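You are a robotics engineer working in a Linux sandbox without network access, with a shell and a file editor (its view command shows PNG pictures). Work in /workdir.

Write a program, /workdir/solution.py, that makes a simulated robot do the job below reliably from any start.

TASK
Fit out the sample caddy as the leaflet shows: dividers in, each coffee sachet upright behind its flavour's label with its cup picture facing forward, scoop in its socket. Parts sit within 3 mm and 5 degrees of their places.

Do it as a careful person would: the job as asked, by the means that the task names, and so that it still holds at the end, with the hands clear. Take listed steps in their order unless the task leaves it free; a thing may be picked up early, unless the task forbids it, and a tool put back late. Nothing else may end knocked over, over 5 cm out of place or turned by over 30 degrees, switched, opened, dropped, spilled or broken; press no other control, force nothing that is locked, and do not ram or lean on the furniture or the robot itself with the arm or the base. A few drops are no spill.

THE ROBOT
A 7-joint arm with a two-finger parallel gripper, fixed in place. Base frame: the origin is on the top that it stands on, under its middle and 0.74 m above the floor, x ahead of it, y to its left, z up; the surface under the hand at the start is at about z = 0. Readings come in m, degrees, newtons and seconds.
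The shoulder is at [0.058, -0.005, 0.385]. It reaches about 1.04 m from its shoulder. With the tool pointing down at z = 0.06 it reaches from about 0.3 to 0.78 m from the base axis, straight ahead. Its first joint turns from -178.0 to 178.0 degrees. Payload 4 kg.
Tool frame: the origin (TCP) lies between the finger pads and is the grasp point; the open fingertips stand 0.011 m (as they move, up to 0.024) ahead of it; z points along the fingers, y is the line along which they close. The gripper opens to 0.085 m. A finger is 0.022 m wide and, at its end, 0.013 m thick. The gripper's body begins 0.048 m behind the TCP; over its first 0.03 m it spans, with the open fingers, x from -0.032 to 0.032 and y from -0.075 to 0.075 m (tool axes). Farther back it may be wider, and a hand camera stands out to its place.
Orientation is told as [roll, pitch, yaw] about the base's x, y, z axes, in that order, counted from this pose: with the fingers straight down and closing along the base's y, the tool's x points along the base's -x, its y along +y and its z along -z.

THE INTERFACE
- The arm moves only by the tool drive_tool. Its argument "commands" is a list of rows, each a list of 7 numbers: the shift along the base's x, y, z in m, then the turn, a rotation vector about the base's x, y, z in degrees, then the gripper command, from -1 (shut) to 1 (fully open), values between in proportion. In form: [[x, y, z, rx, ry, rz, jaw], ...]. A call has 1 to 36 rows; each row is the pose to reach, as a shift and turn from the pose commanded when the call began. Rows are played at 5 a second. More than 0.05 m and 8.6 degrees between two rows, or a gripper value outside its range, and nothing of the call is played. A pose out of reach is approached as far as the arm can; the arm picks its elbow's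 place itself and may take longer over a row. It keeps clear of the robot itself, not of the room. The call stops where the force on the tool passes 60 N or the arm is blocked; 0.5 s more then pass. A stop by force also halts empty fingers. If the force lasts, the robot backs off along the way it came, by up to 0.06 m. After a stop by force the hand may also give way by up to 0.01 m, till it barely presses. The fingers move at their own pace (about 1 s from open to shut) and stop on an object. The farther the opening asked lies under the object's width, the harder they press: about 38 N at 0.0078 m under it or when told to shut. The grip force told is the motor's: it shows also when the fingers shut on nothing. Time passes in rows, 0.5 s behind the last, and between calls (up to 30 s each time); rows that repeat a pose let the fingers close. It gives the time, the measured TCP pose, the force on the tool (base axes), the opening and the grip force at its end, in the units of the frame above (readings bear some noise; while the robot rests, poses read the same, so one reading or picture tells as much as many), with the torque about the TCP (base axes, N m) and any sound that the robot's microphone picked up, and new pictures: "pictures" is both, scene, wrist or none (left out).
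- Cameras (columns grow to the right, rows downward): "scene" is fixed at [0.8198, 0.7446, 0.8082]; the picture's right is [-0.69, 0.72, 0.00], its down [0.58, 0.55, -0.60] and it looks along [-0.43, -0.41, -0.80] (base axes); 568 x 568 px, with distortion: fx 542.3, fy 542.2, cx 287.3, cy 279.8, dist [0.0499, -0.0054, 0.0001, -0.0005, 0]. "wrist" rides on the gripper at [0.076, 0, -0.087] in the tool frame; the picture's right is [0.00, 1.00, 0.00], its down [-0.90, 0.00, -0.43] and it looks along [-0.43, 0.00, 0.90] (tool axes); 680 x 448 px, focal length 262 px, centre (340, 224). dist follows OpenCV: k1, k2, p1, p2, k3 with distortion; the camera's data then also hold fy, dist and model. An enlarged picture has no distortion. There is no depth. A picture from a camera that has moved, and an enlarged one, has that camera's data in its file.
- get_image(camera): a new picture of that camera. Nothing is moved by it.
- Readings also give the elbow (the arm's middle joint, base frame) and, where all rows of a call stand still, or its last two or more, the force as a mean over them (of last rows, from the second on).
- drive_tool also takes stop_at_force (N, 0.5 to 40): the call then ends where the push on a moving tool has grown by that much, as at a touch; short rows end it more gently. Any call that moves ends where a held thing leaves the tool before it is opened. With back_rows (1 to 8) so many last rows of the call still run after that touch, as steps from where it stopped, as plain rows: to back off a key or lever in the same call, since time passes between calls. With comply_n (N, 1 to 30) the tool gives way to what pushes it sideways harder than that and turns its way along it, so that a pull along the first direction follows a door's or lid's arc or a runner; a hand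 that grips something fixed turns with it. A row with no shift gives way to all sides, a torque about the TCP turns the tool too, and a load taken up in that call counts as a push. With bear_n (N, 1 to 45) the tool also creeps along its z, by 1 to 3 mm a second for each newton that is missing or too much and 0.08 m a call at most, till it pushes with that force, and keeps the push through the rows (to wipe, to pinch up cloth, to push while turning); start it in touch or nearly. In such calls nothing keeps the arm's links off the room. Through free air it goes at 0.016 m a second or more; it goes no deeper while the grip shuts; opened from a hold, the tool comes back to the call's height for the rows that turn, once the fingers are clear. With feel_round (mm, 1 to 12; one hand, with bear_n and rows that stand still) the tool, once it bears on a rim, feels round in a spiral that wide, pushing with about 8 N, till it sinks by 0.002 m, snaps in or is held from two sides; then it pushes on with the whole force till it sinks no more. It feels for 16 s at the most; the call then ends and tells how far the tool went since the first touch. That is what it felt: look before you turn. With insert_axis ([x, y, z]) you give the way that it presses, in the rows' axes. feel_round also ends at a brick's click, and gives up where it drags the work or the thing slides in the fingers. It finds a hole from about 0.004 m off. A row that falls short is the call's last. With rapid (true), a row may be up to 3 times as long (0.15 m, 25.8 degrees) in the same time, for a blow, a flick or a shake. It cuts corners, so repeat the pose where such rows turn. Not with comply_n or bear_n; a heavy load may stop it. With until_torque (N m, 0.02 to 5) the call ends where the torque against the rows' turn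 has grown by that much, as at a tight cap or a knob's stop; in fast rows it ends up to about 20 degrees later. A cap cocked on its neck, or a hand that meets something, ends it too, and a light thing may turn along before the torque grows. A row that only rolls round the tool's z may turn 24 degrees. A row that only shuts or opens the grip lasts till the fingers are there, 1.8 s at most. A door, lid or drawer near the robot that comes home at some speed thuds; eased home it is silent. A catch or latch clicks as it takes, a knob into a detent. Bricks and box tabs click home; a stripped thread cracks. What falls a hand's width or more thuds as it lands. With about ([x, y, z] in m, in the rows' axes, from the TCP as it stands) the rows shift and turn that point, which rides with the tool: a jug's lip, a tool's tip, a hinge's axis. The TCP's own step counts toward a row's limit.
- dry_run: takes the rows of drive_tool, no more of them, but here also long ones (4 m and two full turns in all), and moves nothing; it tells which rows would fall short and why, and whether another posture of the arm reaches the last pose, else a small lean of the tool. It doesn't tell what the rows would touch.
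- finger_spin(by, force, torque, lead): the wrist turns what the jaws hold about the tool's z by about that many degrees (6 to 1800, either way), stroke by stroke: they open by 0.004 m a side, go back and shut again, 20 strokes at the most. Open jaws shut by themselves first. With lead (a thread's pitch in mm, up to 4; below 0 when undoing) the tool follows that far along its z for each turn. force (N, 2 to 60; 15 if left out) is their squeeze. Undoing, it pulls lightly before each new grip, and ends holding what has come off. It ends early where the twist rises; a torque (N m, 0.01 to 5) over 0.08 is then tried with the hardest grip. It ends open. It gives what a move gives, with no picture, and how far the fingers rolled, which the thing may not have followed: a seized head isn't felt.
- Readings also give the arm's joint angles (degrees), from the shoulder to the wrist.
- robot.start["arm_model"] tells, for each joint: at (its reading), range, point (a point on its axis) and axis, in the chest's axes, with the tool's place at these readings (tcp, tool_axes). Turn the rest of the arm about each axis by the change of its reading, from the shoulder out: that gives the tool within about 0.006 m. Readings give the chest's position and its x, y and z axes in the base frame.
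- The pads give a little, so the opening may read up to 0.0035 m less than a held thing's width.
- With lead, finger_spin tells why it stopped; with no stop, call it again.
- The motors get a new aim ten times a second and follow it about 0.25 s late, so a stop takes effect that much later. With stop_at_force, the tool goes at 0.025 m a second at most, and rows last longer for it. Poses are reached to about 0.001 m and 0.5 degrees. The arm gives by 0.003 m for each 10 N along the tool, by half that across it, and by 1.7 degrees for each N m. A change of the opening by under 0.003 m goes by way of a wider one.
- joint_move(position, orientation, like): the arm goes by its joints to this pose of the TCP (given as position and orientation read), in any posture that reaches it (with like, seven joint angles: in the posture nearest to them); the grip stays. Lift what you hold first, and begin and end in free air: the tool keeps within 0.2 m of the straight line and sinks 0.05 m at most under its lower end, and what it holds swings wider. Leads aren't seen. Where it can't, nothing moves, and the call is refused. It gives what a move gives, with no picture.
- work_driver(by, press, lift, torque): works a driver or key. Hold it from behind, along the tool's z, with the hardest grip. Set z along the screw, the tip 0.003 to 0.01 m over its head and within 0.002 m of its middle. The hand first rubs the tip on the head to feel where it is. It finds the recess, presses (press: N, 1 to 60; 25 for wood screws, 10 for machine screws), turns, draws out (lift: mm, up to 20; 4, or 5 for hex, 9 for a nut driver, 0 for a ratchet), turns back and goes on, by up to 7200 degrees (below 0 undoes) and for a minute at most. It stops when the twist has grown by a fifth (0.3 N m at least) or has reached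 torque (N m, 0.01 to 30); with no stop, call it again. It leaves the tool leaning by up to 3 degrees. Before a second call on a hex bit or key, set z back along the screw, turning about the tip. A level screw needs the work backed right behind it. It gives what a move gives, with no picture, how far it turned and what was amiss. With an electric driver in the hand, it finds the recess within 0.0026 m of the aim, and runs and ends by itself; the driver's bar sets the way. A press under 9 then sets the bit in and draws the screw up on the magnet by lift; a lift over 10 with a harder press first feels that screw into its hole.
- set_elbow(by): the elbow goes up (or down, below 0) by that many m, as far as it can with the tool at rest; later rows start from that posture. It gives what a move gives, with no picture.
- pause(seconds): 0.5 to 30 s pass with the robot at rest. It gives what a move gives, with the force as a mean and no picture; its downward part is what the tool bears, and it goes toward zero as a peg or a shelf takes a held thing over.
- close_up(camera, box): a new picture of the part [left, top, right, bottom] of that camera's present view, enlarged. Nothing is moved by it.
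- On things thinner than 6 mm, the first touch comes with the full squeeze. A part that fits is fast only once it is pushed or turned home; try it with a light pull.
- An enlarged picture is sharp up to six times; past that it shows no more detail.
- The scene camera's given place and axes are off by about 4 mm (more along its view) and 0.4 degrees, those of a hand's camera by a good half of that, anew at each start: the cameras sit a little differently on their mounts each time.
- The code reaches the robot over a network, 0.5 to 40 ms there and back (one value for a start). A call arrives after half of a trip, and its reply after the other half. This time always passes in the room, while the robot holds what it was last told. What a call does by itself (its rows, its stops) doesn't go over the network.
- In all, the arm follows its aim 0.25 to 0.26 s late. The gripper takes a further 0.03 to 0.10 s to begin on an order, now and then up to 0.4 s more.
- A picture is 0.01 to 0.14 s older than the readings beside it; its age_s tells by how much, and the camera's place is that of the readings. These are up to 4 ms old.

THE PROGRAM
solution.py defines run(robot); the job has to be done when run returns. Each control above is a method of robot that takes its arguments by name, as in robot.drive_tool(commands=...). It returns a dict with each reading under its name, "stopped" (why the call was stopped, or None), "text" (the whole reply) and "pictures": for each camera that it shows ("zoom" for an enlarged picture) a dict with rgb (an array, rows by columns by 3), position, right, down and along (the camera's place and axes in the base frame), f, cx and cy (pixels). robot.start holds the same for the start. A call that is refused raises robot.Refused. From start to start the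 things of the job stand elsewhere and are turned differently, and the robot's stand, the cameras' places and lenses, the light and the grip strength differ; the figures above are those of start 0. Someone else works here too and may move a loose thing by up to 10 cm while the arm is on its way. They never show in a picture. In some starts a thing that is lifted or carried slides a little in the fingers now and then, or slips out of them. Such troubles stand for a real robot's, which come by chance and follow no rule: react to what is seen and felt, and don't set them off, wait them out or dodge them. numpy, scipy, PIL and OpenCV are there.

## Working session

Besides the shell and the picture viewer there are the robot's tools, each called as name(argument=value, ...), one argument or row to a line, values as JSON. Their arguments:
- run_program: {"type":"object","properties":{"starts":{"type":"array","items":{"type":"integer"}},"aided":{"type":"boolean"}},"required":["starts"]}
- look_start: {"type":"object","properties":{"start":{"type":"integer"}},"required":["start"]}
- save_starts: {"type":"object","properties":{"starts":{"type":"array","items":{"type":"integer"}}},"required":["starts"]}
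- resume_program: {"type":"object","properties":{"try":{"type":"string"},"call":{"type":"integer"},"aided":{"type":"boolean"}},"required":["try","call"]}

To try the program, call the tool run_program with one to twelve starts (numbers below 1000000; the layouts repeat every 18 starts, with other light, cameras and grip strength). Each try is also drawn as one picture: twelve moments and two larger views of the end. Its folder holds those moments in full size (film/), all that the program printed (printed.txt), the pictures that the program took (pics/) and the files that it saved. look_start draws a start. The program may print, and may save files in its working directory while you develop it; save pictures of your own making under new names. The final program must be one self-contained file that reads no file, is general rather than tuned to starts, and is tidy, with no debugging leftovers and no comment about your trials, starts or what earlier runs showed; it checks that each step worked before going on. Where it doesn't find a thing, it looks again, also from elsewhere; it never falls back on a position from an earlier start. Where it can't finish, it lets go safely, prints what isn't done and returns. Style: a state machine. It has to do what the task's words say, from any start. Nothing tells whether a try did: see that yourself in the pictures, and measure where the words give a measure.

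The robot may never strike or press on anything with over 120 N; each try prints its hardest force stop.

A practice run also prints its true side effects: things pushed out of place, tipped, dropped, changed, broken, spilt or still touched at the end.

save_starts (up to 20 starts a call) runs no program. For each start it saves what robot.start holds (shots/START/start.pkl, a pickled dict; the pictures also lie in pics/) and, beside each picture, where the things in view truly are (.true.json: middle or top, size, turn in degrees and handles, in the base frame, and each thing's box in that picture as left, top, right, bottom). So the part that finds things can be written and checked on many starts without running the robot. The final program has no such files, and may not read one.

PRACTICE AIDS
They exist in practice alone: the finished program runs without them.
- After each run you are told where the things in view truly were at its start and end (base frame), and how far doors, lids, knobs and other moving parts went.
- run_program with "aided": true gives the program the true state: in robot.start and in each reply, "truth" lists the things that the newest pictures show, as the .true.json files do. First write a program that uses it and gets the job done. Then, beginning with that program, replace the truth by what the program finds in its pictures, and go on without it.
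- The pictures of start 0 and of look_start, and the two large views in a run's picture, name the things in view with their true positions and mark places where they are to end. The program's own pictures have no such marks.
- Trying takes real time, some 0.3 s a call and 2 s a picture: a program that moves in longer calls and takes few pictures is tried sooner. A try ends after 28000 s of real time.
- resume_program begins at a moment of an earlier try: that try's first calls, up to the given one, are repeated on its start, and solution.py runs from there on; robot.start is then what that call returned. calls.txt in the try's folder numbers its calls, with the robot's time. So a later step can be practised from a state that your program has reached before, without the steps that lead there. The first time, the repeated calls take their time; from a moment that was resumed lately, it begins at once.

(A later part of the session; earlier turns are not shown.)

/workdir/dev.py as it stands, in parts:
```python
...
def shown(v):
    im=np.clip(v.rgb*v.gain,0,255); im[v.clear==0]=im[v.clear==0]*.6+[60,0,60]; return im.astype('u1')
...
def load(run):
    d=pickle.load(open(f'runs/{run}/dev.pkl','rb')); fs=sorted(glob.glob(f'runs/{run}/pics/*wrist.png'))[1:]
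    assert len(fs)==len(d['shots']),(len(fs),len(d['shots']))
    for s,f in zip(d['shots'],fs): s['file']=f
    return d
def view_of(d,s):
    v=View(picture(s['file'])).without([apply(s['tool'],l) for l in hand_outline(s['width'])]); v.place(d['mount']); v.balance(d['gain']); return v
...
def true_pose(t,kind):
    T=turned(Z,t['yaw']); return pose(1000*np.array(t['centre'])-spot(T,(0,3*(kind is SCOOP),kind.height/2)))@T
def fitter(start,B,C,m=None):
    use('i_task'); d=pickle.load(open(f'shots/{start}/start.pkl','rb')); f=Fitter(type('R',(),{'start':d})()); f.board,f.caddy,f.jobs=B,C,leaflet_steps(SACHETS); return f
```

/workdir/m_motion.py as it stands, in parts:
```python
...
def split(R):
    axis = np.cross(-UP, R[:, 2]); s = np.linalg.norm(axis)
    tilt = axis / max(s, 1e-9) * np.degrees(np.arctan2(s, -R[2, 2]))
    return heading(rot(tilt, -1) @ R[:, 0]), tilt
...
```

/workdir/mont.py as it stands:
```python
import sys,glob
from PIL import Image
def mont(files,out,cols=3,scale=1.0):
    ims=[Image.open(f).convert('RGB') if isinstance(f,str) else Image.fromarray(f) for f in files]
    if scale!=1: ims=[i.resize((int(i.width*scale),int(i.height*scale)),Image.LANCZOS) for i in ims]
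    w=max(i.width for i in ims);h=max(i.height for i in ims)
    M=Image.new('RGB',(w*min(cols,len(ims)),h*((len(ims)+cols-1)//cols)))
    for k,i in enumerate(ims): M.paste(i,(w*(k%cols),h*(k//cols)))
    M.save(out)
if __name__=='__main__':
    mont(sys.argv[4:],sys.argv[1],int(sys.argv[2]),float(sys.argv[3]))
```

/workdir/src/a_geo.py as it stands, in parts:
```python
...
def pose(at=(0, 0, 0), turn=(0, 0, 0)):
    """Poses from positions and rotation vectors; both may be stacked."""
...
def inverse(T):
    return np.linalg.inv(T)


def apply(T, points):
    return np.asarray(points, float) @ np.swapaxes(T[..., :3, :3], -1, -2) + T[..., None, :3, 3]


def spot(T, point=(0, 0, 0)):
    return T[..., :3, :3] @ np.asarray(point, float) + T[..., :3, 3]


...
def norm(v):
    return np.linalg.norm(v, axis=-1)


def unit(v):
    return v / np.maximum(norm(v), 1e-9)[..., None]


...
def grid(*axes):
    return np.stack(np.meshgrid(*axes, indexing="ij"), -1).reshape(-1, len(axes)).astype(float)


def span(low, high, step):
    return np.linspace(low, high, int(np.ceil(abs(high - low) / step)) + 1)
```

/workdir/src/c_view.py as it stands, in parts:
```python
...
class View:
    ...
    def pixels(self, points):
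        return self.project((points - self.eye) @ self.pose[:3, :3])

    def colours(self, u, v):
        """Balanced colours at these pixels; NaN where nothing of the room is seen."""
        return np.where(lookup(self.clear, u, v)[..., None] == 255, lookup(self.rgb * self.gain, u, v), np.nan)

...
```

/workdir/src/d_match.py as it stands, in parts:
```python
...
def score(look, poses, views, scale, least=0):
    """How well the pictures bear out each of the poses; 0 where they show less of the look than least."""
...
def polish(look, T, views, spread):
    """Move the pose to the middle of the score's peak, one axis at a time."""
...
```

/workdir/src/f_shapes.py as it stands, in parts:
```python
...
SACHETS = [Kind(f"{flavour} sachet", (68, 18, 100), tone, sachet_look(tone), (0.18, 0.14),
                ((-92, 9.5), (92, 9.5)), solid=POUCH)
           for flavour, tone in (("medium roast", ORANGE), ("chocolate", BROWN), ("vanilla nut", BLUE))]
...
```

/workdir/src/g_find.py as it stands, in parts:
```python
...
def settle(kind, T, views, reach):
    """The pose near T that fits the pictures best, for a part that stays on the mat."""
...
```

run_program(
  starts=[53,43,44,45,46,49],
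  aided=true,
)

```text
start 53: the program ran to its end; ended at 635 s after 369 calls; force stops 0; side effects: none; picture: runs/022_start53/film.png
truly, at the start (base frame, m): long divider middle [0.295, 0.44, 0.036], turned 90.0 degrees; long divider middle [0.245, 0.44, 0.036], turned 90.0 degrees; short divider middle [0.43, 0.135, 0.036], turned -180.0 degrees; short divider middle [0.29, 0.135, 0.036], turned -180.0 degrees; medium roast sachet middle [0.25, 0.235, 0.058], turned 90.0 degrees; medium roast sachet middle [0.415, 0.655, 0.058], turned 90.0 degrees; medium roast sachet middle [0.415, 0.235, 0.058], turned -90.0 degrees; chocolate sachet middle [0.47, 0.235, 0.058], turned 90.0 degrees; chocolate sachet middle [0.36, 0.655, 0.058], turned -90.0 degrees; chocolate sachet middle [0.305, 0.235, 0.058], turned 90.0 degrees; vanilla nut sachet middle [0.36, 0.235, 0.058], turned 90.0 degrees; vanilla nut sachet middle [0.305, 0.655, 0.058], turned 90.0 degrees; vanilla nut sachet middle [0.47, 0.655, 0.058], turned 90.0 degrees; coffee scoop middle [0.407, 0.75, 0.063], turned 90.0 degrees; caddy leaflet middle [0.071, 0.519, 0.133], turned 87.0 degrees; caddy board middle [0.36, 0.44, 0.019], turned 90.0 degrees
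truly, at the end (base frame, m): long divider middle [0.422, 0.435, 0.042], turned 90.0 degrees; long divider middle [0.448, 0.437, 0.042], turned 90.0 degrees; short divider middle [0.435, 0.474, 0.042], turned -177.0 degrees; short divider middle [0.435, 0.398, 0.042], turned -179.0 degrees; medium roast sachet middle [0.436, 0.359, 0.064], turned 90.0 degrees; medium roast sachet middle [0.462, 0.36, 0.064], turned 90.0 degrees; medium roast sachet middle [0.408, 0.361, 0.064], turned 90.0 degrees; chocolate sachet middle [0.41, 0.435, 0.064], turned 90.0 degrees; chocolate sachet middle [0.462, 0.439, 0.064], turned 90.0 degrees; chocolate sachet middle [0.434, 0.435, 0.064], turned 90.0 degrees; vanilla nut sachet middle [0.436, 0.511, 0.064], turned 90.0 degrees; vanilla nut sachet middle [0.409, 0.511, 0.064], turned 90.0 degrees; vanilla nut sachet middle [0.46, 0.514, 0.064], turned 90.0 degrees; coffee scoop middle [0.431, 0.572, 0.069], turned 91.0 degrees; sample caddy middle [0.435, 0.452, 0.034], turned 90.0 degrees; caddy board middle [0.36, 0.44, 0.019], turned 90.0 degrees

start 43: the program ran to its end; ended at 536 s after 308 calls; force stops 0; side effects: none; picture: runs/022_start43/film.png
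truly, at the start (base frame, m): long divider middle [0.31, 0.245, 0.036], turned 180.0 degrees; long divider middle [0.31, 0.195, 0.036], turned 180.0 degrees; short divider middle [0.615, 0.38, 0.036], turned -90.0 degrees; short divider middle [0.615, 0.24, 0.036], turned -90.0 degrees; medium roast sachet middle [0.515, 0.2, 0.058], turned 180.0 degrees; medium roast sachet middle [0.095, 0.365, 0.058], turned 180.0 degrees; medium roast sachet middle [0.515, 0.365, 0.058], turned 0.0 degrees; chocolate sachet middle [0.515, 0.42, 0.058], turned 180.0 degrees; chocolate sachet middle [0.095, 0.31, 0.058], turned 0.0 degrees; chocolate sachet middle [0.515, 0.255, 0.058], turned 180.0 degrees; vanilla nut sachet middle [0.515, 0.31, 0.058], turned 180.0 degrees; vanilla nut sachet middle [0.095, 0.255, 0.058], turned 180.0 degrees; vanilla nut sachet middle [0.095, 0.42, 0.058], turned 180.0 degrees; coffee scoop middle [0.0, 0.357, 0.063], turned 180.0 degrees; burp cloth middle [-0.173, 0.342, 0.019]; sample caddy middle [0.299, 0.385, 0.034], turned 180.0 degrees
truly, at the end (base frame, m): long divider middle [0.317, 0.398, 0.042], turned 180.0 degrees; long divider middle [0.316, 0.372, 0.042], turned 180.0 degrees; short divider middle [0.354, 0.385, 0.042], turned -91.0 degrees; short divider middle [0.278, 0.385, 0.042], turned -90.0 degrees; medium roast sachet middle [0.391, 0.358, 0.064], turned 180.0 degrees; medium roast sachet middle [0.393, 0.41, 0.064], turned 180.0 degrees; medium roast sachet middle [0.393, 0.385, 0.064], turned -180.0 degrees; chocolate sachet middle [0.316, 0.385, 0.064], turned 180.0 degrees; chocolate sachet middle [0.316, 0.411, 0.064], turned -180.0 degrees; chocolate sachet middle [0.316, 0.359, 0.064], turned -180.0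 degrees; vanilla nut sachet middle [0.24, 0.358, 0.064], turned -180.0 degrees; vanilla nut sachet middle [0.239, 0.41, 0.064], turned -180.0 degrees; vanilla nut sachet middle [0.241, 0.384, 0.064], turned -180.0 degrees; coffee scoop middle [0.178, 0.382, 0.069], turned 179.0 degrees; sample caddy middle [0.3, 0.385, 0.034], turned 180.0 degrees; caddy board middle [0.31, 0.31, 0.019], turned -180.0 degrees

start 44: the program ran to its end; ended at 545 s after 302 calls; force stops 0; side effects: none; picture: runs/022_start44/film.png
truly, at the start (base frame, m): long divider middle [0.295, 0.44, 0.036], turned 90.0 degrees; long divider middle [0.245, 0.44, 0.036], turned 90.0 degrees; short divider middle [0.43, 0.135, 0.036], turned -180.0 degrees; short divider middle [0.29, 0.135, 0.036], turned -180.0 degrees; medium roast sachet middle [0.25, 0.235, 0.058], turned 90.0 degrees; medium roast sachet middle [0.415, 0.655, 0.058], turned 90.0 degrees; medium roast sachet middle [0.415, 0.235, 0.058], turned -90.0 degrees; chocolate sachet middle [0.47, 0.235, 0.058], turned 90.0 degrees; chocolate sachet middle [0.36, 0.655, 0.058], turned -90.0 degrees; chocolate sachet middle [0.305, 0.235, 0.058], turned 90.0 degrees; vanilla nut sachet middle [0.36, 0.235, 0.058], turned 90.0 degrees; vanilla nut sachet middle [0.305, 0.655, 0.058], turned 90.0 degrees; vanilla nut sachet middle [0.47, 0.655, 0.058], turned 90.0 degrees; coffee scoop middle [0.407, 0.75, 0.063], turned 90.0 degrees
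truly, at the end (base frame, m): long divider middle [0.422, 0.436, 0.042], turned 90.0 degrees; long divider middle [0.448, 0.436, 0.042], turned 90.0 degrees; short divider middle [0.435, 0.473, 0.042], turned -180.0 degrees; short divider middle [0.435, 0.397, 0.042], turned 179.0 degrees; medium roast sachet middle [0.409, 0.359, 0.064], turned 90.0 degrees; medium roast sachet middle [0.435, 0.36, 0.064], turned 90.0 degrees; medium roast sachet middle [0.461, 0.36, 0.064], turned 90.0 degrees; chocolate sachet middle [0.409, 0.435, 0.064], turned 90.0 degrees; chocolate sachet middle [0.46, 0.436, 0.064], turned 90.0 degrees; chocolate sachet middle [0.435, 0.435, 0.064], turned 90.0 degrees; vanilla nut sachet middle [0.434, 0.511, 0.064], turned 90.0 degrees; vanilla nut sachet middle [0.408, 0.511, 0.064], turned 90.0 degrees; vanilla nut sachet middle [0.461, 0.511, 0.064], turned 90.0 degrees; coffee scoop middle [0.431, 0.573, 0.069], turned 90.0 degrees; sample caddy middle [0.435, 0.451, 0.034], turned 90.0 degrees; caddy board middle [0.36, 0.44, 0.019], turned 90.0 degrees

start 45: the program ran to its end; ended at 525 s after 300 calls; force stops 0; side effects: none; picture: runs/022_start45/film.png
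truly, at the start (base frame, m): long divider middle [0.36, 0.295, 0.036], turned 180.0 degrees; long divider middle [0.36, 0.245, 0.036], turned 180.0 degrees; short divider middle [0.665, 0.43, 0.036], turned -90.0 degrees; short divider middle [0.665, 0.29, 0.036], turned -90.0 degrees; medium roast sachet middle [0.565, 0.25, 0.058], turned 180.0 degrees; medium roast sachet middle [0.145, 0.415, 0.058], turned 180.0 degrees; medium roast sachet middle [0.565, 0.415, 0.058], turned 0.0 degrees; chocolate sachet middle [0.565, 0.47, 0.058], turned 180.0 degrees; chocolate sachet middle [0.145, 0.36, 0.058], turned 0.0 degrees; chocolate sachet middle [0.565, 0.305, 0.058], turned 180.0 degrees; vanilla nut sachet middle [0.565, 0.36, 0.058], turned 180.0 degrees; vanilla nut sachet middle [0.145, 0.305, 0.058], turned 180.0 degrees; vanilla nut sachet middle [0.145, 0.47, 0.058], turned 180.0 degrees; coffee scoop middle [0.05, 0.407, 0.063], turned 180.0 degrees; caddy leaflet middle [0.469, 0.012, 0.133], turned 169.0 degrees; caddy board middle [0.36, 0.36, 0.019], turned 180.0 degrees
truly, at the end (base frame, m): long divider middle [0.366, 0.422, 0.042], turned -180.0 degrees; long divider middle [0.365, 0.448, 0.042], turned -180.0 degrees; short divider middle [0.328, 0.435, 0.042], turned 91.0 degrees; short divider middle [0.404, 0.435, 0.042], turned -90.0 degrees; medium roast sachet middle [0.441, 0.435, 0.064], turned -180.0 degrees; medium roast sachet middle [0.442, 0.409, 0.064], turned -180.0 degrees; medium roast sachet middle [0.44, 0.461, 0.064], turned -180.0 degrees; chocolate sachet middle [0.365, 0.434, 0.064], turned -180.0 degrees; chocolate sachet middle [0.364, 0.461, 0.064], turned -180.0 degrees; chocolate sachet middle [0.366,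 0.409, 0.064], turned -180.0 degrees; vanilla nut sachet middle [0.29, 0.409, 0.064], turned 180.0 degrees; vanilla nut sachet middle [0.289, 0.46, 0.064], turned -180.0 degrees; vanilla nut sachet middle [0.29, 0.434, 0.064], turned -180.0 degrees; coffee scoop middle [0.228, 0.431, 0.069], turned 180.0 degrees; sample caddy middle [0.35, 0.435, 0.034], turned -180.0 degrees; caddy board middle [0.36, 0.36, 0.019], turned 180.0 degrees

start 46: the program ran to its end; ended at 533 s after 306 calls; force stops 0; side effects: none; picture: runs/022_start46/film.png
truly, at the start (base frame, m): long divider middle [0.295, 0.44, 0.036], turned 90.0 degrees; long divider middle [0.245, 0.44, 0.036], turned 90.0 degrees; short divider middle [0.43, 0.135, 0.036], turned -180.0 degrees; short divider middle [0.29, 0.135, 0.036], turned -180.0 degrees; medium roast sachet middle [0.25, 0.235, 0.058], turned 90.0 degrees; medium roast sachet middle [0.415, 0.655, 0.058], turned 90.0 degrees; medium roast sachet middle [0.415, 0.235, 0.058], turned -90.0 degrees; chocolate sachet middle [0.47, 0.235, 0.058], turned 90.0 degrees; chocolate sachet middle [0.36, 0.655, 0.058], turned -90.0 degrees; chocolate sachet middle [0.305, 0.235, 0.058], turned 90.0 degrees; vanilla nut sachet middle [0.36, 0.235, 0.058], turned 90.0 degrees; vanilla nut sachet middle [0.305, 0.655, 0.058], turned 90.0 degrees; vanilla nut sachet middle [0.47, 0.655, 0.058], turned 90.0 degrees; coffee scoop middle [0.407, 0.75, 0.063], turned 90.0 degrees; caddy leaflet middle [0.056, 0.509, 0.133], turned 96.0 degrees; caddy board middle [0.36, 0.44, 0.019], turned 90.0 degrees
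truly, at the end (base frame, m): long divider middle [0.422, 0.436, 0.042], turned 90.0 degrees; long divider middle [0.449, 0.435, 0.042], turned 90.0 degrees; short divider middle [0.436, 0.473, 0.042], turned 179.0 degrees; short divider middle [0.436, 0.397, 0.042], turned 179.0 degrees; medium roast sachet middle [0.435, 0.36, 0.064], turned 90.0 degrees; medium roast sachet middle [0.462, 0.359, 0.064], turned 90.0 degrees; medium roast sachet middle [0.409, 0.36, 0.064], turned 90.0 degrees; chocolate sachet middle [0.41, 0.435, 0.064], turned 90.0 degrees; chocolate sachet middle [0.462, 0.436, 0.064], turned 90.0 degrees; chocolate sachet middle [0.435, 0.436, 0.064], turned 90.0 degrees; vanilla nut sachet middle [0.435, 0.513, 0.064], turned 90.0 degrees; vanilla nut sachet middle [0.409, 0.511, 0.064], turned 90.0 degrees; vanilla nut sachet middle [0.462, 0.512, 0.064], turned 90.0 degrees; coffee scoop middle [0.431, 0.572, 0.069], turned 91.0 degrees; sample caddy middle [0.435, 0.451, 0.034], turned 90.0 degrees; caddy board middle [0.36, 0.44, 0.019], turned 90.0 degrees

start 49: the program ran to its end; ended at 552 s after 302 calls; force stops 0; side effects: none; picture: runs/022_start49/film.png
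truly, at the start (base frame, m): long divider middle [0.295, 0.44, 0.036], turned 90.0 degrees; long divider middle [0.245, 0.44, 0.036], turned 90.0 degrees; short divider middle [0.43, 0.135, 0.036], turned -180.0 degrees; short divider middle [0.29, 0.135, 0.036], turned -180.0 degrees; medium roast sachet middle [0.25, 0.235, 0.058], turned 90.0 degrees; medium roast sachet middle [0.415, 0.655, 0.058], turned 90.0 degrees; medium roast sachet middle [0.415, 0.235, 0.058], turned -90.0 degrees; chocolate sachet middle [0.47, 0.235, 0.058], turned 90.0 degrees; chocolate sachet middle [0.36, 0.655, 0.058], turned -90.0 degrees; chocolate sachet middle [0.305, 0.235, 0.058], turned 90.0 degrees; vanilla nut sachet middle [0.36, 0.235, 0.058], turned 90.0 degrees; vanilla nut sachet middle [0.305, 0.655, 0.058], turned 90.0 degrees; vanilla nut sachet middle [0.47, 0.655, 0.058], turned 90.0 degrees; coffee scoop middle [0.407, 0.75, 0.063], turned 90.0 degrees; sample caddy middle [0.435, 0.451, 0.034], turned 90.0 degrees; caddy board middle [0.36, 0.44, 0.019], turned 90.0 degrees
truly, at the end (base frame, m): long divider middle [0.422, 0.435, 0.042], turned 90.0 degrees; long divider middle [0.448, 0.435, 0.042], turned 90.0 degrees; short divider middle [0.435, 0.473, 0.042], turned 178.0 degrees; short divider middle [0.435, 0.397, 0.042], turned 180.0 degrees; medium roast sachet middle [0.409, 0.358, 0.064], turned 90.0 degrees; medium roast sachet middle [0.436, 0.359, 0.064], turned 90.0 degrees; medium roast sachet middle [0.462, 0.358, 0.064], turned 91.0 degrees; chocolate sachet middle [0.41, 0.433, 0.064], turned 90.0 degrees; chocolate sachet middle [0.462, 0.435, 0.064], turned 90.0 degrees; chocolate sachet middle [0.436, 0.435, 0.064], turned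 90.0 degrees; vanilla nut sachet middle [0.435, 0.511, 0.064], turned 90.0 degrees; vanilla nut sachet middle [0.41, 0.511, 0.064], turned 90.0 degrees; vanilla nut sachet middle [0.461, 0.512, 0.064], turned 90.0 degrees; coffee scoop middle [0.431, 0.572, 0.069], turned 91.0 degrees; sample caddy middle [0.435, 0.451, 0.034], turned 90.0 degrees; caddy board middle [0.36, 0.44, 0.019], turned 90.0 degrees
```

```bash
cd /workdir; cat > sum.sh <<'E'
#!/bin/bash
# usage: sum.sh NNN -> one digest per start
for d in /workdir/runs/$1_start*; do l=$d/log.txt; echo "== $(basename $d) surveys $(grep -c 'SURVEY>' $l) lows $(grep -c ' low ' $l) press $(grep -c 'PRESS>' $l) $(tail -2 $l | grep -o 'DONE.*')"; cat $d/printed.txt; grep -h "FINAL\|  ! \|LOST\|Traceback\|>SURVEY\|>PUT_BACK\|Error" $l | grep -v "LOCATE>SURVEY #1 " | cut -c1-170; done
E
chmod +x sum.sh; ./sum.sh 021
```

```text
== 021_start* surveys  lows  press  grep: /workdir/runs/021_start*/log.txt: No such file or directory
grep: /workdir/runs/021_start*/log.txt: No such file or directory
grep: /workdir/runs/021_start*/log.txt: No such file or directory
tail: cannot open '/workdir/runs/021_start*/log.txt' for reading: No such file or directory
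cat: '/workdir/runs/021_start*/printed.txt': No such file or directory
grep: /workdir/runs/021_start*/log.txt: No such file or directory
```

```bash
cd /workdir && ls runs | tail -9 | tr '\n' ' '; ./sum.sh 022; grep -v "RELEASE>\|INSERT>REL\|SURVEY>MEAS\|CHOOSE>AIM" runs/022_start53/log.txt | sed 's/cpu[0-9]*//; s/moved \[[^]]*\]//' | cut -c1-140
```

```text
018_start38 019_start38 020_start38 022_start43 022_start44 022_start45 022_start46 022_start49 022_start53 == 022_start43 surveys 1 lows 15 press 2 DONE #305 t534 cpu0
FINAL 0.0/0 1.0/0 0.0/1 0.0/0 1.4/0 0.0/0 1.0/0 1.0/0 0.0/0 1.4/0 1.4/0 0.0/0 1.4/0 1.1/1 rss 278 caddy [ -3.5 -74.9   0.    0.3   0. ]
== 022_start44 surveys 1 lows 14 press 2 DONE #299 t544 cpu0
FINAL 1.0/0 1.0/0 0.0/1 0.0/0 0.0/0 0.0/0 1.0/0 1.0/0 0.0/0 1.0/0 1.0/0 1.4/0 0.0/0 1.5/0 rss 281 caddy [ -6.9 -75.2   0.   -0.    0. ]
== 022_start45 surveys 1 lows 14 press 1 DONE #297 t524 cpu0
FINAL 0.0/0 1.0/0 0.0/0 0.0/1 0.0/0 0.0/0 0.0/0 1.0/0 1.4/0 1.0/0 2.0/0 2.0/0 1.4/0 1.5/0 rss 277 caddy [ -7.1 -75.7   0.   -0.1   0. ]
== 022_start46 surveys 1 lows 14 press 2 DONE #303 t531 cpu0
FINAL 1.0/0 1.0/0 1.0/1 1.0/1 1.0/0 1.0/0 0.0/0 1.0/0 1.0/0 2.0/0 1.0/0 1.4/0 1.4/0 1.1/1 rss 275 caddy [ -3.5 -75.8   0.   -0.1   0. ]
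== 022_start49 surveys 1 lows 14 press 2 DONE #299 t549 cpu0
FINAL 0.0/0 0.0/0 0.0/0 0.0/2 1.0/0 2.2/0 1.0/0 1.0/0 1.0/0 0.0/0 1.4/1 1.0/0 1.0/0 1.1/1 rss 282 caddy [ -5.5 -75.7   0.   -0.1   0. ]
== 022_start53 surveys 2 lows 23 press 3 DONE #366 t633 cpu0
CARRY>SURVEY #292 t504 cpu0 w 10.5 [  63.   63.   31.   50.  -48.   62. -121.]
FINAL 1.0/0 1.0/0 0.0/1 0.0/3 1.4/0 1.4/0 1.0/0 1.4/0 1.4/0 1.4/0 1.0/0 BAD-3.2/0 2.2/0 1.5/1 rss 286 caddy [ -6.2 -74.9   0.   -0.1   0. ]
LOCATE>SURVEY #1 t0 
MEASURE>TAKE_STOCK #24 t42  [-10.2 -75.7   0.   -0.2   0. ] [ 0.7  1.2 -7.9] [-1.5 -0.5 -0.6]
TAKE_STOCK>CHOOSE #24 t42  |van [-210, 0, 0, 0, 0] 2.1 |cho [211, -2, 0, 180, 0] 1.9 |van [210, 53, 0, 0, 0] 1.8 |cho [-209, 55, 0, 0, 0] 1.
AIM>GRASP #26 t75  [-4.7 64.1  0.  -0.2  0. ]  true-est [-1.1 -0.2  0. ] -0.1 0 lean 0 cost 2
GRASP>CARRY #30 t83  w 3.9 [ 71.  52.  14.  96. -21.  34.  46.]
CARRY>INSERT #32 t86  w 3.9 [ 59.  49.  17.  79. -16.  54.  52.]
      low [ 0.5  0.2 46. ] aim [-0. -0.] tq [ 0.   0.3 -0.1] 
      low [-0.5 -0.4  6.7] aim [-0. -0.] tq [ 0.1  0.1 -0.2] 
PRESS>CHECK #49 t109 
CHECK>CHOOSE #51 t113  true-est [-1.2 -0.3  0. ] -0.1 0
AIM>GRASP #53 t115  [ -4.3 113.8   0.   -0.1   0. ]  true-est [-1.3  0.1  0. ] -0.1 0 lean 0 cost 2
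GRASP>CARRY #57 t124  w 3.8 [ 75.  51.  12. 100. -18.  31.  38.]
CARRY>INSERT #59 t127  w 3.8 [ 55.  51.  14.  76. -13.  55.  51.]
      low [ 0.3 -0.6 40.1] aim [-0.3 -0.3] tq [ 0.2 -0.   0.3] 
      low [0.2 0.3 1. ] aim [-0.3 -0.3] tq [-0.1  0.1  0. ] 
CHECK>CHOOSE #74 t150  true-est [-0.3  0.7  0. ] -0.1 0
AIM>GRASP #76 t154  [-309.9   70.6    0.   -90.2    0. ]  true-est [ 0.3 -0.9  0. ] -0.0 0 lean 21 cost 13
GRASP>CARRY #80 t163  w 3.9 [ 35.  49.  19. 122. -36.  37.  14.]
CARRY>INSERT #82 t167  w 3.9 [ 49.  60.  24.  62. -32.  82. -22.]
      low [ 1.  -0.1 42.2] aim [ 1.1 -0.2] tq [0.1 0.2 0.1] 
      low [ 1.1 -0.7 14.6] aim [ 1.1 -0.2] tq [-0.4  0.6  0.4] 
PRESS>CHECK #97 t188 
CHECK>CHOOSE #99 t192  true-est [-1.3  0.3  0. ] -0.1 2
AIM>GRASP #101 t197  [-311.   -70.     0.   -90.4    0. ]  true-est [-0.3 -0.4  0. ] 0.2 0 lean 15 cost 14
GRASP>CARRY #105 t205  w 3.9 [ 31.  53.  22. 102. -29.  47.   9.]
CARRY>INSERT #107 t209  w 3.9 [ 54.  63.  23.  52. -31.  81. -33.]
      low [ 0.4  0.  14.2] aim [ 0.6 -0.2] tq [ 0.   0.2 -0.2] 
PRESS>CHECK #118 t224 
CHECK>CHOOSE #120 t227  true-est [0.6 0.3 0. ] -0.1 0
AIM>GRASP #122 t232  [-210.   -54.9   -0.   179.6    0. ]  true-est [1.4 0.2 0. ] 0.1 0 lean 0 cost 6
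GRASP>CARRY #126 t240  w 2.2 [ 36.  41.   4. 110.  -5.  29.  62.]
CARRY>INSERT #129 t247  w 2.2 [  77.   48.   54.   93.  -42.   62. -101.]
      low [-0.5  0.2 -0.2] aim [-0.  -0.4] tq [0.  0.1 0.4] 
CHECK>CHOOSE #140 t262  true-est [ 0.8 -0.2  0. ] -0.1 0
AIM>GRASP #142 t265  [-210.4 -110.2    0.    -0.     0. ]  true-est [-1.2  0.  -0. ] -0.2 0 lean 0 cost 3
GRASP>CARRY #146 t272  w 2.3 [ 59.  53.  47. 102. -52.  49. -76.]
CARRY>INSERT #148 t276  w 2.3 [  78.   53.   54.   80.  -44.   68. -110.]
      low [-1.1 -1.1  0.2] aim [-0.3 -0.3] tq [0.1 0.2 0. ] 
CHECK>CHOOSE #159 t291  true-est [-2.2 -1.3  0. ] -0.1 0
AIM>GRASP #161 t294  [210.1  53.    0.   -0.1   0. ]  true-est [-1. -0.  0.] -0.1 0 lean 6 cost 5
GRASP>CARRY #165 t302  w 2.2 [ 74.  66.  15.  50. -18.  60.  31.]
CARRY>INSERT #167 t305  w 2.2 [ 60.  48.  13.  72. -16.  57.  46.]
      low [-0.3 -1.2  0.6] aim [-0.1  0. ] tq [ 0.4  0.3 -0.2] 
CHECK>CHOOSE #178 t322  true-est [-1.2 -0.4  0. ] -0.1 0
AIM>GRASP #180 t325  [-209.5  109.1    0.    -0.1    0. ]  true-est [-1.1  0.7  0. ] -0.2 0 lean 12 cost 12
GRASP>CARRY #184 t334  w 2.3 [ 70.  38.  17. 124.  -8.  29.  42.]
CARRY>INSERT #186 t338  w 2.3 [60. 47. 20. 77. -7. 67. 49.]
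      low [ 0.1 -1.4  0. ] aim [ 0.7 -0.4] tq [-0.2  0.1 -0.4] 
CHECK>CHOOSE #197 t353  true-est [-1.3 -1.2  0. ] -0.1 0
AIM>GRASP #199 t355  [-209.7   54.5    0.    -0.1    0. ]  true-est [-1.2  0.3 -0. ] -0.1 0 lean 9 cost 10
GRASP>CARRY #203 t364  w 2.6 [ 61.  39.  16. 120.  -8.  29.  50.]
CARRY>INSERT #205 t368  w 2.6 [ 61.  52.  20.  64. -10.  72.  45.]
      low [-0.2  0.1  3.9] aim [ 0.  -0.4] tq [-0.1  0.   0. ] 
CHECK>CHOOSE #216 t383  true-est [-1.3  0.7  0. ] -0.1 0
AIM>GRASP #218 t385  [-210.1   -0.5    0.    -0.2    0. ]  true-est [-1.   0.4  0. ] -0.1 0 lean 6 cost 9
GRASP>CARRY #222 t394  w 2.2 [ 51.  40.  13. 116.  -8.  29.  57.]
CARRY>INSERT #224 t398  w 2.2 [ 61.  59.  15.  48. -10.  79.  40.]
      low [ 0.  -1.3  0. ] aim [ 0.  -0.2] tq [ 0.2 -0.4 -0.2] 
CHECK>CHOOSE #235 t413  true-est [-1.3 -1.4  0. ] -0.1 0
AIM>GRASP #237 t415  [209.6 -56.9   0.   -0.2   0. ]  true-est [-1.  -0.1 -0. ] -0.1 0 lean 15 cost 15
GRASP>CARRY #241 t422  w 2.5 [ 61.  67.   8.  49. -19.  53.  42.]
CARRY>INSERT #243 t427  w 2.5 [ 37.  38.   4.  95. -23.  41.  73.]
      low [ 0.8 -0.  61.5] aim [ 0.3 -0.5] tq [-0.1 -0.4  0.6] 
      low [ 1.3 -0.5 61.7] aim [ 0.3 -0.5] tq [-0.  -0.3  0.3] 
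      low [ 2.5  0.9 61.8] aim [ 1.9 -0.5] tq [-0.2 -0.2  0.3] 
      low [-1.2 -1.3  7.8] aim [-1.3 -0.5] tq [0.1 0.3 0. ] 
CHECK>CHOOSE #263 t452  true-est [-0.3 -1.2  0. ] -0.1 0
AIM>GRASP #265 t455  [210.2  -1.6   0.  179.7   0. ]  true-est [ 1.3  0.4 -0. ] 0.0 0 lean 9 cost 15
GRASP>CARRY #269 t463  w 2.2 [ 66.  67.   7.  47. -12.  58.  32.]
CARRY>INSERT #272 t472  w 2.2 [  69.   59.   47.   60.  -32.   80. -120.]
      low [ 2.4 -1.1  0.3] aim [ 0.6 -0.2] tq [ 0.4 -0.4  0. ] 
CHECK>CHOOSE #283 t487  true-est [ 3.7 -1.3  0. ] -0.1 0
AIM>GRASP #285 t490  [ 209.5 -111.8    0.    -0.2    0. ]  true-est [-1.  -0.2  0. ] -0.1 0 lean 21 cost 24
GRASP>CARRY #289 t500  w 2.5 [  62.   70.   28.   47.  -48.   56. -120.]
CARRY>SURVEY #292 t504  w 10.5 [  63.   63.   31.   50.  -48.   62. -121.]
MEASURE>TAKE_STOCK #315 t546  [ -5.5 -75.    0.    0.2   0. ] [ 0.7  1.2 -7.9] [-1.5 -0.5 -0.6]
TAKE_STOCK>CHOOSE #315 t546  |van [215, -110, 0, 1, 0] 1.5 |sco [309, -50, 0, 1, 0] 0.9
AIM>GRASP #317 t559  [ 214.  -110.1    0.     0.5    0. ]  true-est [-0.3 -0.1 -0. ] 0.4 0 lean 18 cost 74
GRASP>CARRY #321 t568  w 2.2 [  68.   77.   56.   41.  -71.   70. -120.]
CARRY>INSERT #323 t572  w 2.2 [ 74.  58.  59.  76. -68.  70. -96.]
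      low [-1.4  0.2 55.9] aim [0. 0.] tq [ 0.3  0.3 -0.1] 
      low [-0.3 -0.3 55.6] aim [0. 0.] tq [-0.2  0.1  0.3] 
      low [ 1.7  1.1 -0. ] aim [1.6 0. ] tq [-0.1  0.3  0. ] 
CHECK>CHOOSE #342 t596  true-est [1.2 0.8 0. ] -0.2 0
AIM>GRASP #344 t600  [308.7 -50.1   0.   -0.    0. ]  true-est [-0.8 -0.2  0.5] -0.0 0 lean 27 cost 78
GRASP>CARRY #348 t608  w 17.8 [ 66.  75.  24.  37. -46.  51.  49.]
CARRY>INSERT #350 t611  w 17.8 [ 59.  51.  18.  78. -50.  42.  76.]
      low [-0.2  1.5 36.3] aim [0. 0.] tq [0.3 0.2 0. ] 
      low [-0.8 -0.7  0.4] aim [0. 0.] tq [-0.  -0.4 -0.1] 
CHECK>CHOOSE #365 t631  true-est [-1.7  0.6  0.5] 0.8 0
CHOOSE>LEAVE #365 t631 
LEAVE>DONE #366 t633 
FINAL 1.0/0 1.0/0 0.0/1 0.0/3 1.4/0 1.4/0 1.0/0 1.4/0 1.4/0 1.4/0 1.0/0 BAD-3.2/0 2.2/0 1.5/1 rss 286 caddy [ -6.2 -74.9   0.   -0.1   0. ]
```

```bash
cd /workdir && cat > t_check.py <<'E'
exec(open('/workdir/dev.py').read())
RUNS=['016_start38','016_start40','016_start39','016_start42','015_start5','015_start11','014_start1','014_start12','014_start14']+['022_start%d'%i for i in (43,44,45,46,49,53)]
def cases(runs=RUNS):
    for rn in runs:
        d=load(rn); st=int(rn.split('start')[1]); f=fitter(st%18,d['board'],d['caddy']); f.mount=d['mount']; seen=set()
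        for s in d['shots']:
            if s['state']=='CHECK' and s['job'] not in seen:
                seen.add(s['job'])
                for j,dn in zip(f.jobs,s['done']): j.done=dn
                j=f.jobs[s['job']]; k=j.kind; v=view_of(d,s); seat=d['caddy']@j.seat
                t=min([t for t in s['truth'] if k.name in t['name']],key=lambda t:norm(1000*np.array(t['centre'])-spot(seat,(0,0,k.height/2))))
                yield rn,f,s,j,v,seat,true_pose(t,k)
E
cat > /tmp/a.py <<'E'
exec(open('/workdir/t_check.py').read())
ims=[]
for rn,f,s,j,v,seat,P in cases(['022_start53','022_start43']):
    if s['job'] in (4,6,8,9,11,12):
        u,w,_=v.pixels(spot(seat,(0,0,85))); x0,y0=int(np.clip(u-110,0,460)),int(np.clip(w-70,0,300))
        ims.append(cv2.resize(shown(v)[y0:y0+140,x0:x0+220],None,fx=2,fy=2,interpolation=cv2.INTER_CUBIC))
Image.fromarray(np.vstack([np.hstack(ims[k:k+3]) for k in (0,3,6,9)])).save('/tmp/o.png')
E
python3 /tmp/a.py
```

```text
(no output)
```

View /tmp/o.png

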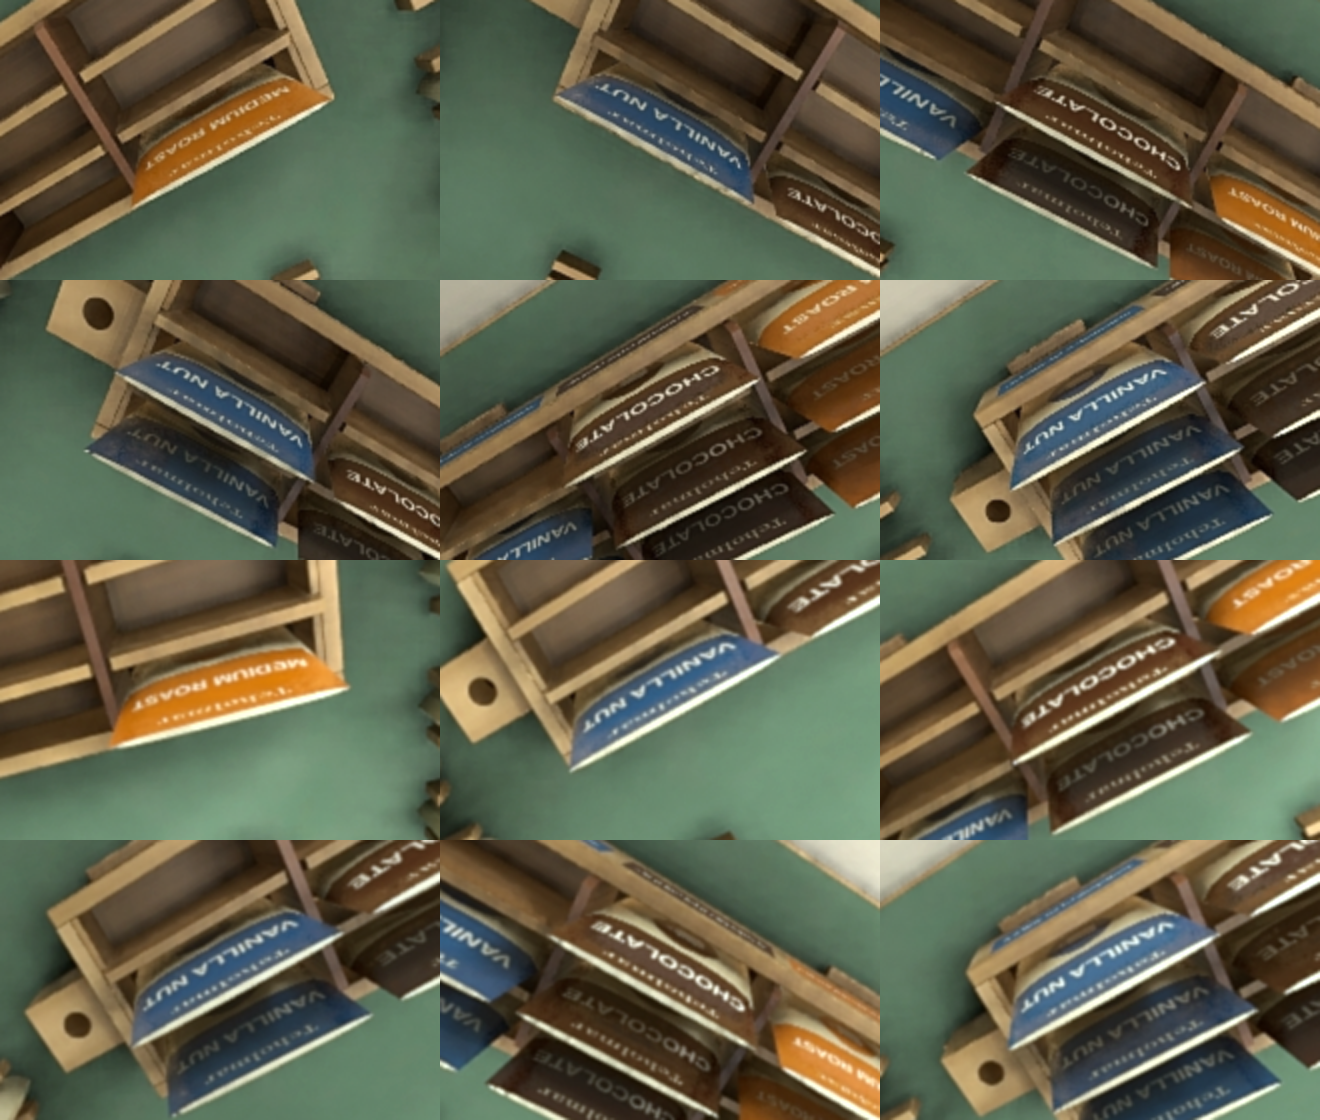

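```bash
cd /workdir && cat > /tmp/a.py <<'E'
exec(open('/workdir/t_check.py').read())
def peak(s,v,f=0.3):
    w=np.maximum(v-v.max()+f*np.ptp(v),0); w*=abs(s-s[v.argmax()])<1.6; return w@s/w.sum()
def by_edges(T,v,lo,h,cap):
    s=span(-5,5,0.25); P=grid([-34,34],[0],span(lo,99,1)); out=np.sign(P[:,:1])*X
    a,b=(np.log(v.colours(*v.pixels(apply(T,P+out*d+s[:,None,None]*X))[:2])+20) for d in (-h,h))
    return peak(s,np.nanmean(np.minimum(norm(a-b),cap),axis=1))
def face():
    P=grid(span(-31,31,1),[-1],span(64,96,2)); P[:,1]*=np.interp(P[:,2],(20,58,86),(8.8,5.8,.8))*np.sqrt(1-(P[:,0]/35)**2); return P
def by_print(T,v,ref):
    s=span(-5,5,0.25); P=face(); best=[]
    for dy in (-.6,-.3,0,.3,.6):
        a=v.colours(*v.pixels(apply(T,P+dy*Y+s[:,None,None]*X))[:2]).sum(-1); a=np.nan_to_num(a-np.nanmean(a,1)[:,None]); best.append(unit(a)@unit(np.nan_to_num(ref-np.nanmean(ref))))
    best=np.max(best,0); return peak(s,best),best.max()
res={}; loaded={}
for rn,f,s,j,v,seat,P in cases():
    k=j.kind
    if k not in SACHETS: continue
    near=seat@pose(grid(span(-4,4,1),span(-4,4,.6),[0])); T=near[score(k.crest,near,[v],1.5).argmax()]; T=polish(k.crest,T,[v],(2.5,1.5,0,0,0,3))
    e=(inverse(seat)@T)[0,3]; T=T@pose(-e*X)
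    d=loaded.setdefault(rn,None) or load(rn); loaded[rn]=d
    a=[x for x in d['shots'] if x['state']=='AIM' and x['n']<s['n']][-1]; va=view_of(d,a); Ta=settle(k,a['part'][1],[va],2)
    ref=va.colours(*va.pixels(apply(Ta,face()))[:2]).sum(-1); front=spot(inverse(Ta),va.eye)[1]<0
    x=(inverse(seat)@P)[0,3]; p,q=by_print(T,v,ref)
    res.setdefault(rn,[]).append([x-e,x-by_edges(T,v,66,.7,.5),x-by_edges(T,v,80,.7,.5),x-by_edges(T,v,60,.5,.3),x-by_edges(T,v,66,1,1),x-p if front else np.nan,q])
A=[]
for rn,r in res.items():
    r=np.array(r); r[:,:6]-=np.nanmedian(r[:,:6]); A.append(r)
A=np.vstack(A); print(len(A),'sd',np.nanstd(A,0),'max',np.nanmax(abs(A),0),'n>1.2',(abs(A)>1.2).sum(0),'nan',np.isnan(A).sum(0),np.percentile(A[:,6],[0,5,20,50]))
E
python3 /tmp/a.py
```

```text
135 sd [1.07 1.76 1.87 1.7  1.86 1.16 0.28] max [5.39 6.38 6.55 6.   6.04 6.84 0.96] n>1.2 [20 25 29 26 35 11  0] nan [ 0  0  0  0  0 14  0] [-0.09  0.18  0.4   0.9 ]
```

```bash
cd /workdir && cat > /tmp/b.py <<'E'
src=open('/tmp/a.py').read()
exec(src.split('res={}')[0])
loaded={}; ims=[]
for rn,f,s,j,v,seat,P in cases(RUNS[-6:]):
    k=j.kind
    if k not in SACHETS: continue
    near=seat@pose(grid(span(-4,4,1),span(-4,4,.6),[0])); T=near[score(k.crest,near,[v],1.5).argmax()]; T=polish(k.crest,T,[v],(2.5,1.5,0,0,0,3))
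    e=(inverse(seat)@T)[0,3]; T=T@pose(-e*X)
    d=loaded.setdefault(rn,None) or load(rn); loaded[rn]=d
    a=[x for x in d['shots'] if x['state']=='AIM' and x['n']<s['n']][-1]; va=view_of(d,a); Ta=settle(k,a['part'][1],[va],2)
    ref=va.colours(*va.pixels(apply(Ta,face()))[:2]); p,q=by_print(T,v,ref.sum(-1))
    if q<0.75:
        print(rn,s['job'],k.name,'q%.2f'%q,spot(inverse(Ta),va.eye).round(),spot(inverse(T),v.eye).round())
        cur=v.colours(*v.pixels(apply(T,face()))[:2])
        ims.append(cv2.resize(np.uint8(np.nan_to_num(np.vstack([c.reshape(63,17,3).transpose(1,0,2)[::-1] for c in (ref,cur)])).clip(0,255)),(252,204),interpolation=cv2.INTER_CUBIC))
ims=(ims+[ims[0]*0]*10)[:10]
Image.fromarray(np.vstack([np.hstack(ims[:5]),np.hstack(ims[5:])])).save('/tmp/o.png')
E
python3 /tmp/b.py
```

```text
022_start43 7 medium roast sachet q0.66 [ -1. -47. 249.] [  2. -43. 248.]
022_start43 11 chocolate sachet q0.35 [ -1.  43. 249.] [ -1. -43. 248.]
022_start44 12 vanilla nut sachet q0.26 [ -2.  48. 254.] [ -1. -43. 255.]
022_start49 12 vanilla nut sachet q0.43 [ -3.  42. 251.] [ -3. -46. 248.]
022_start53 12 vanilla nut sachet q0.33 [ -1.  48. 259.] [ -3. -47. 258.]
```

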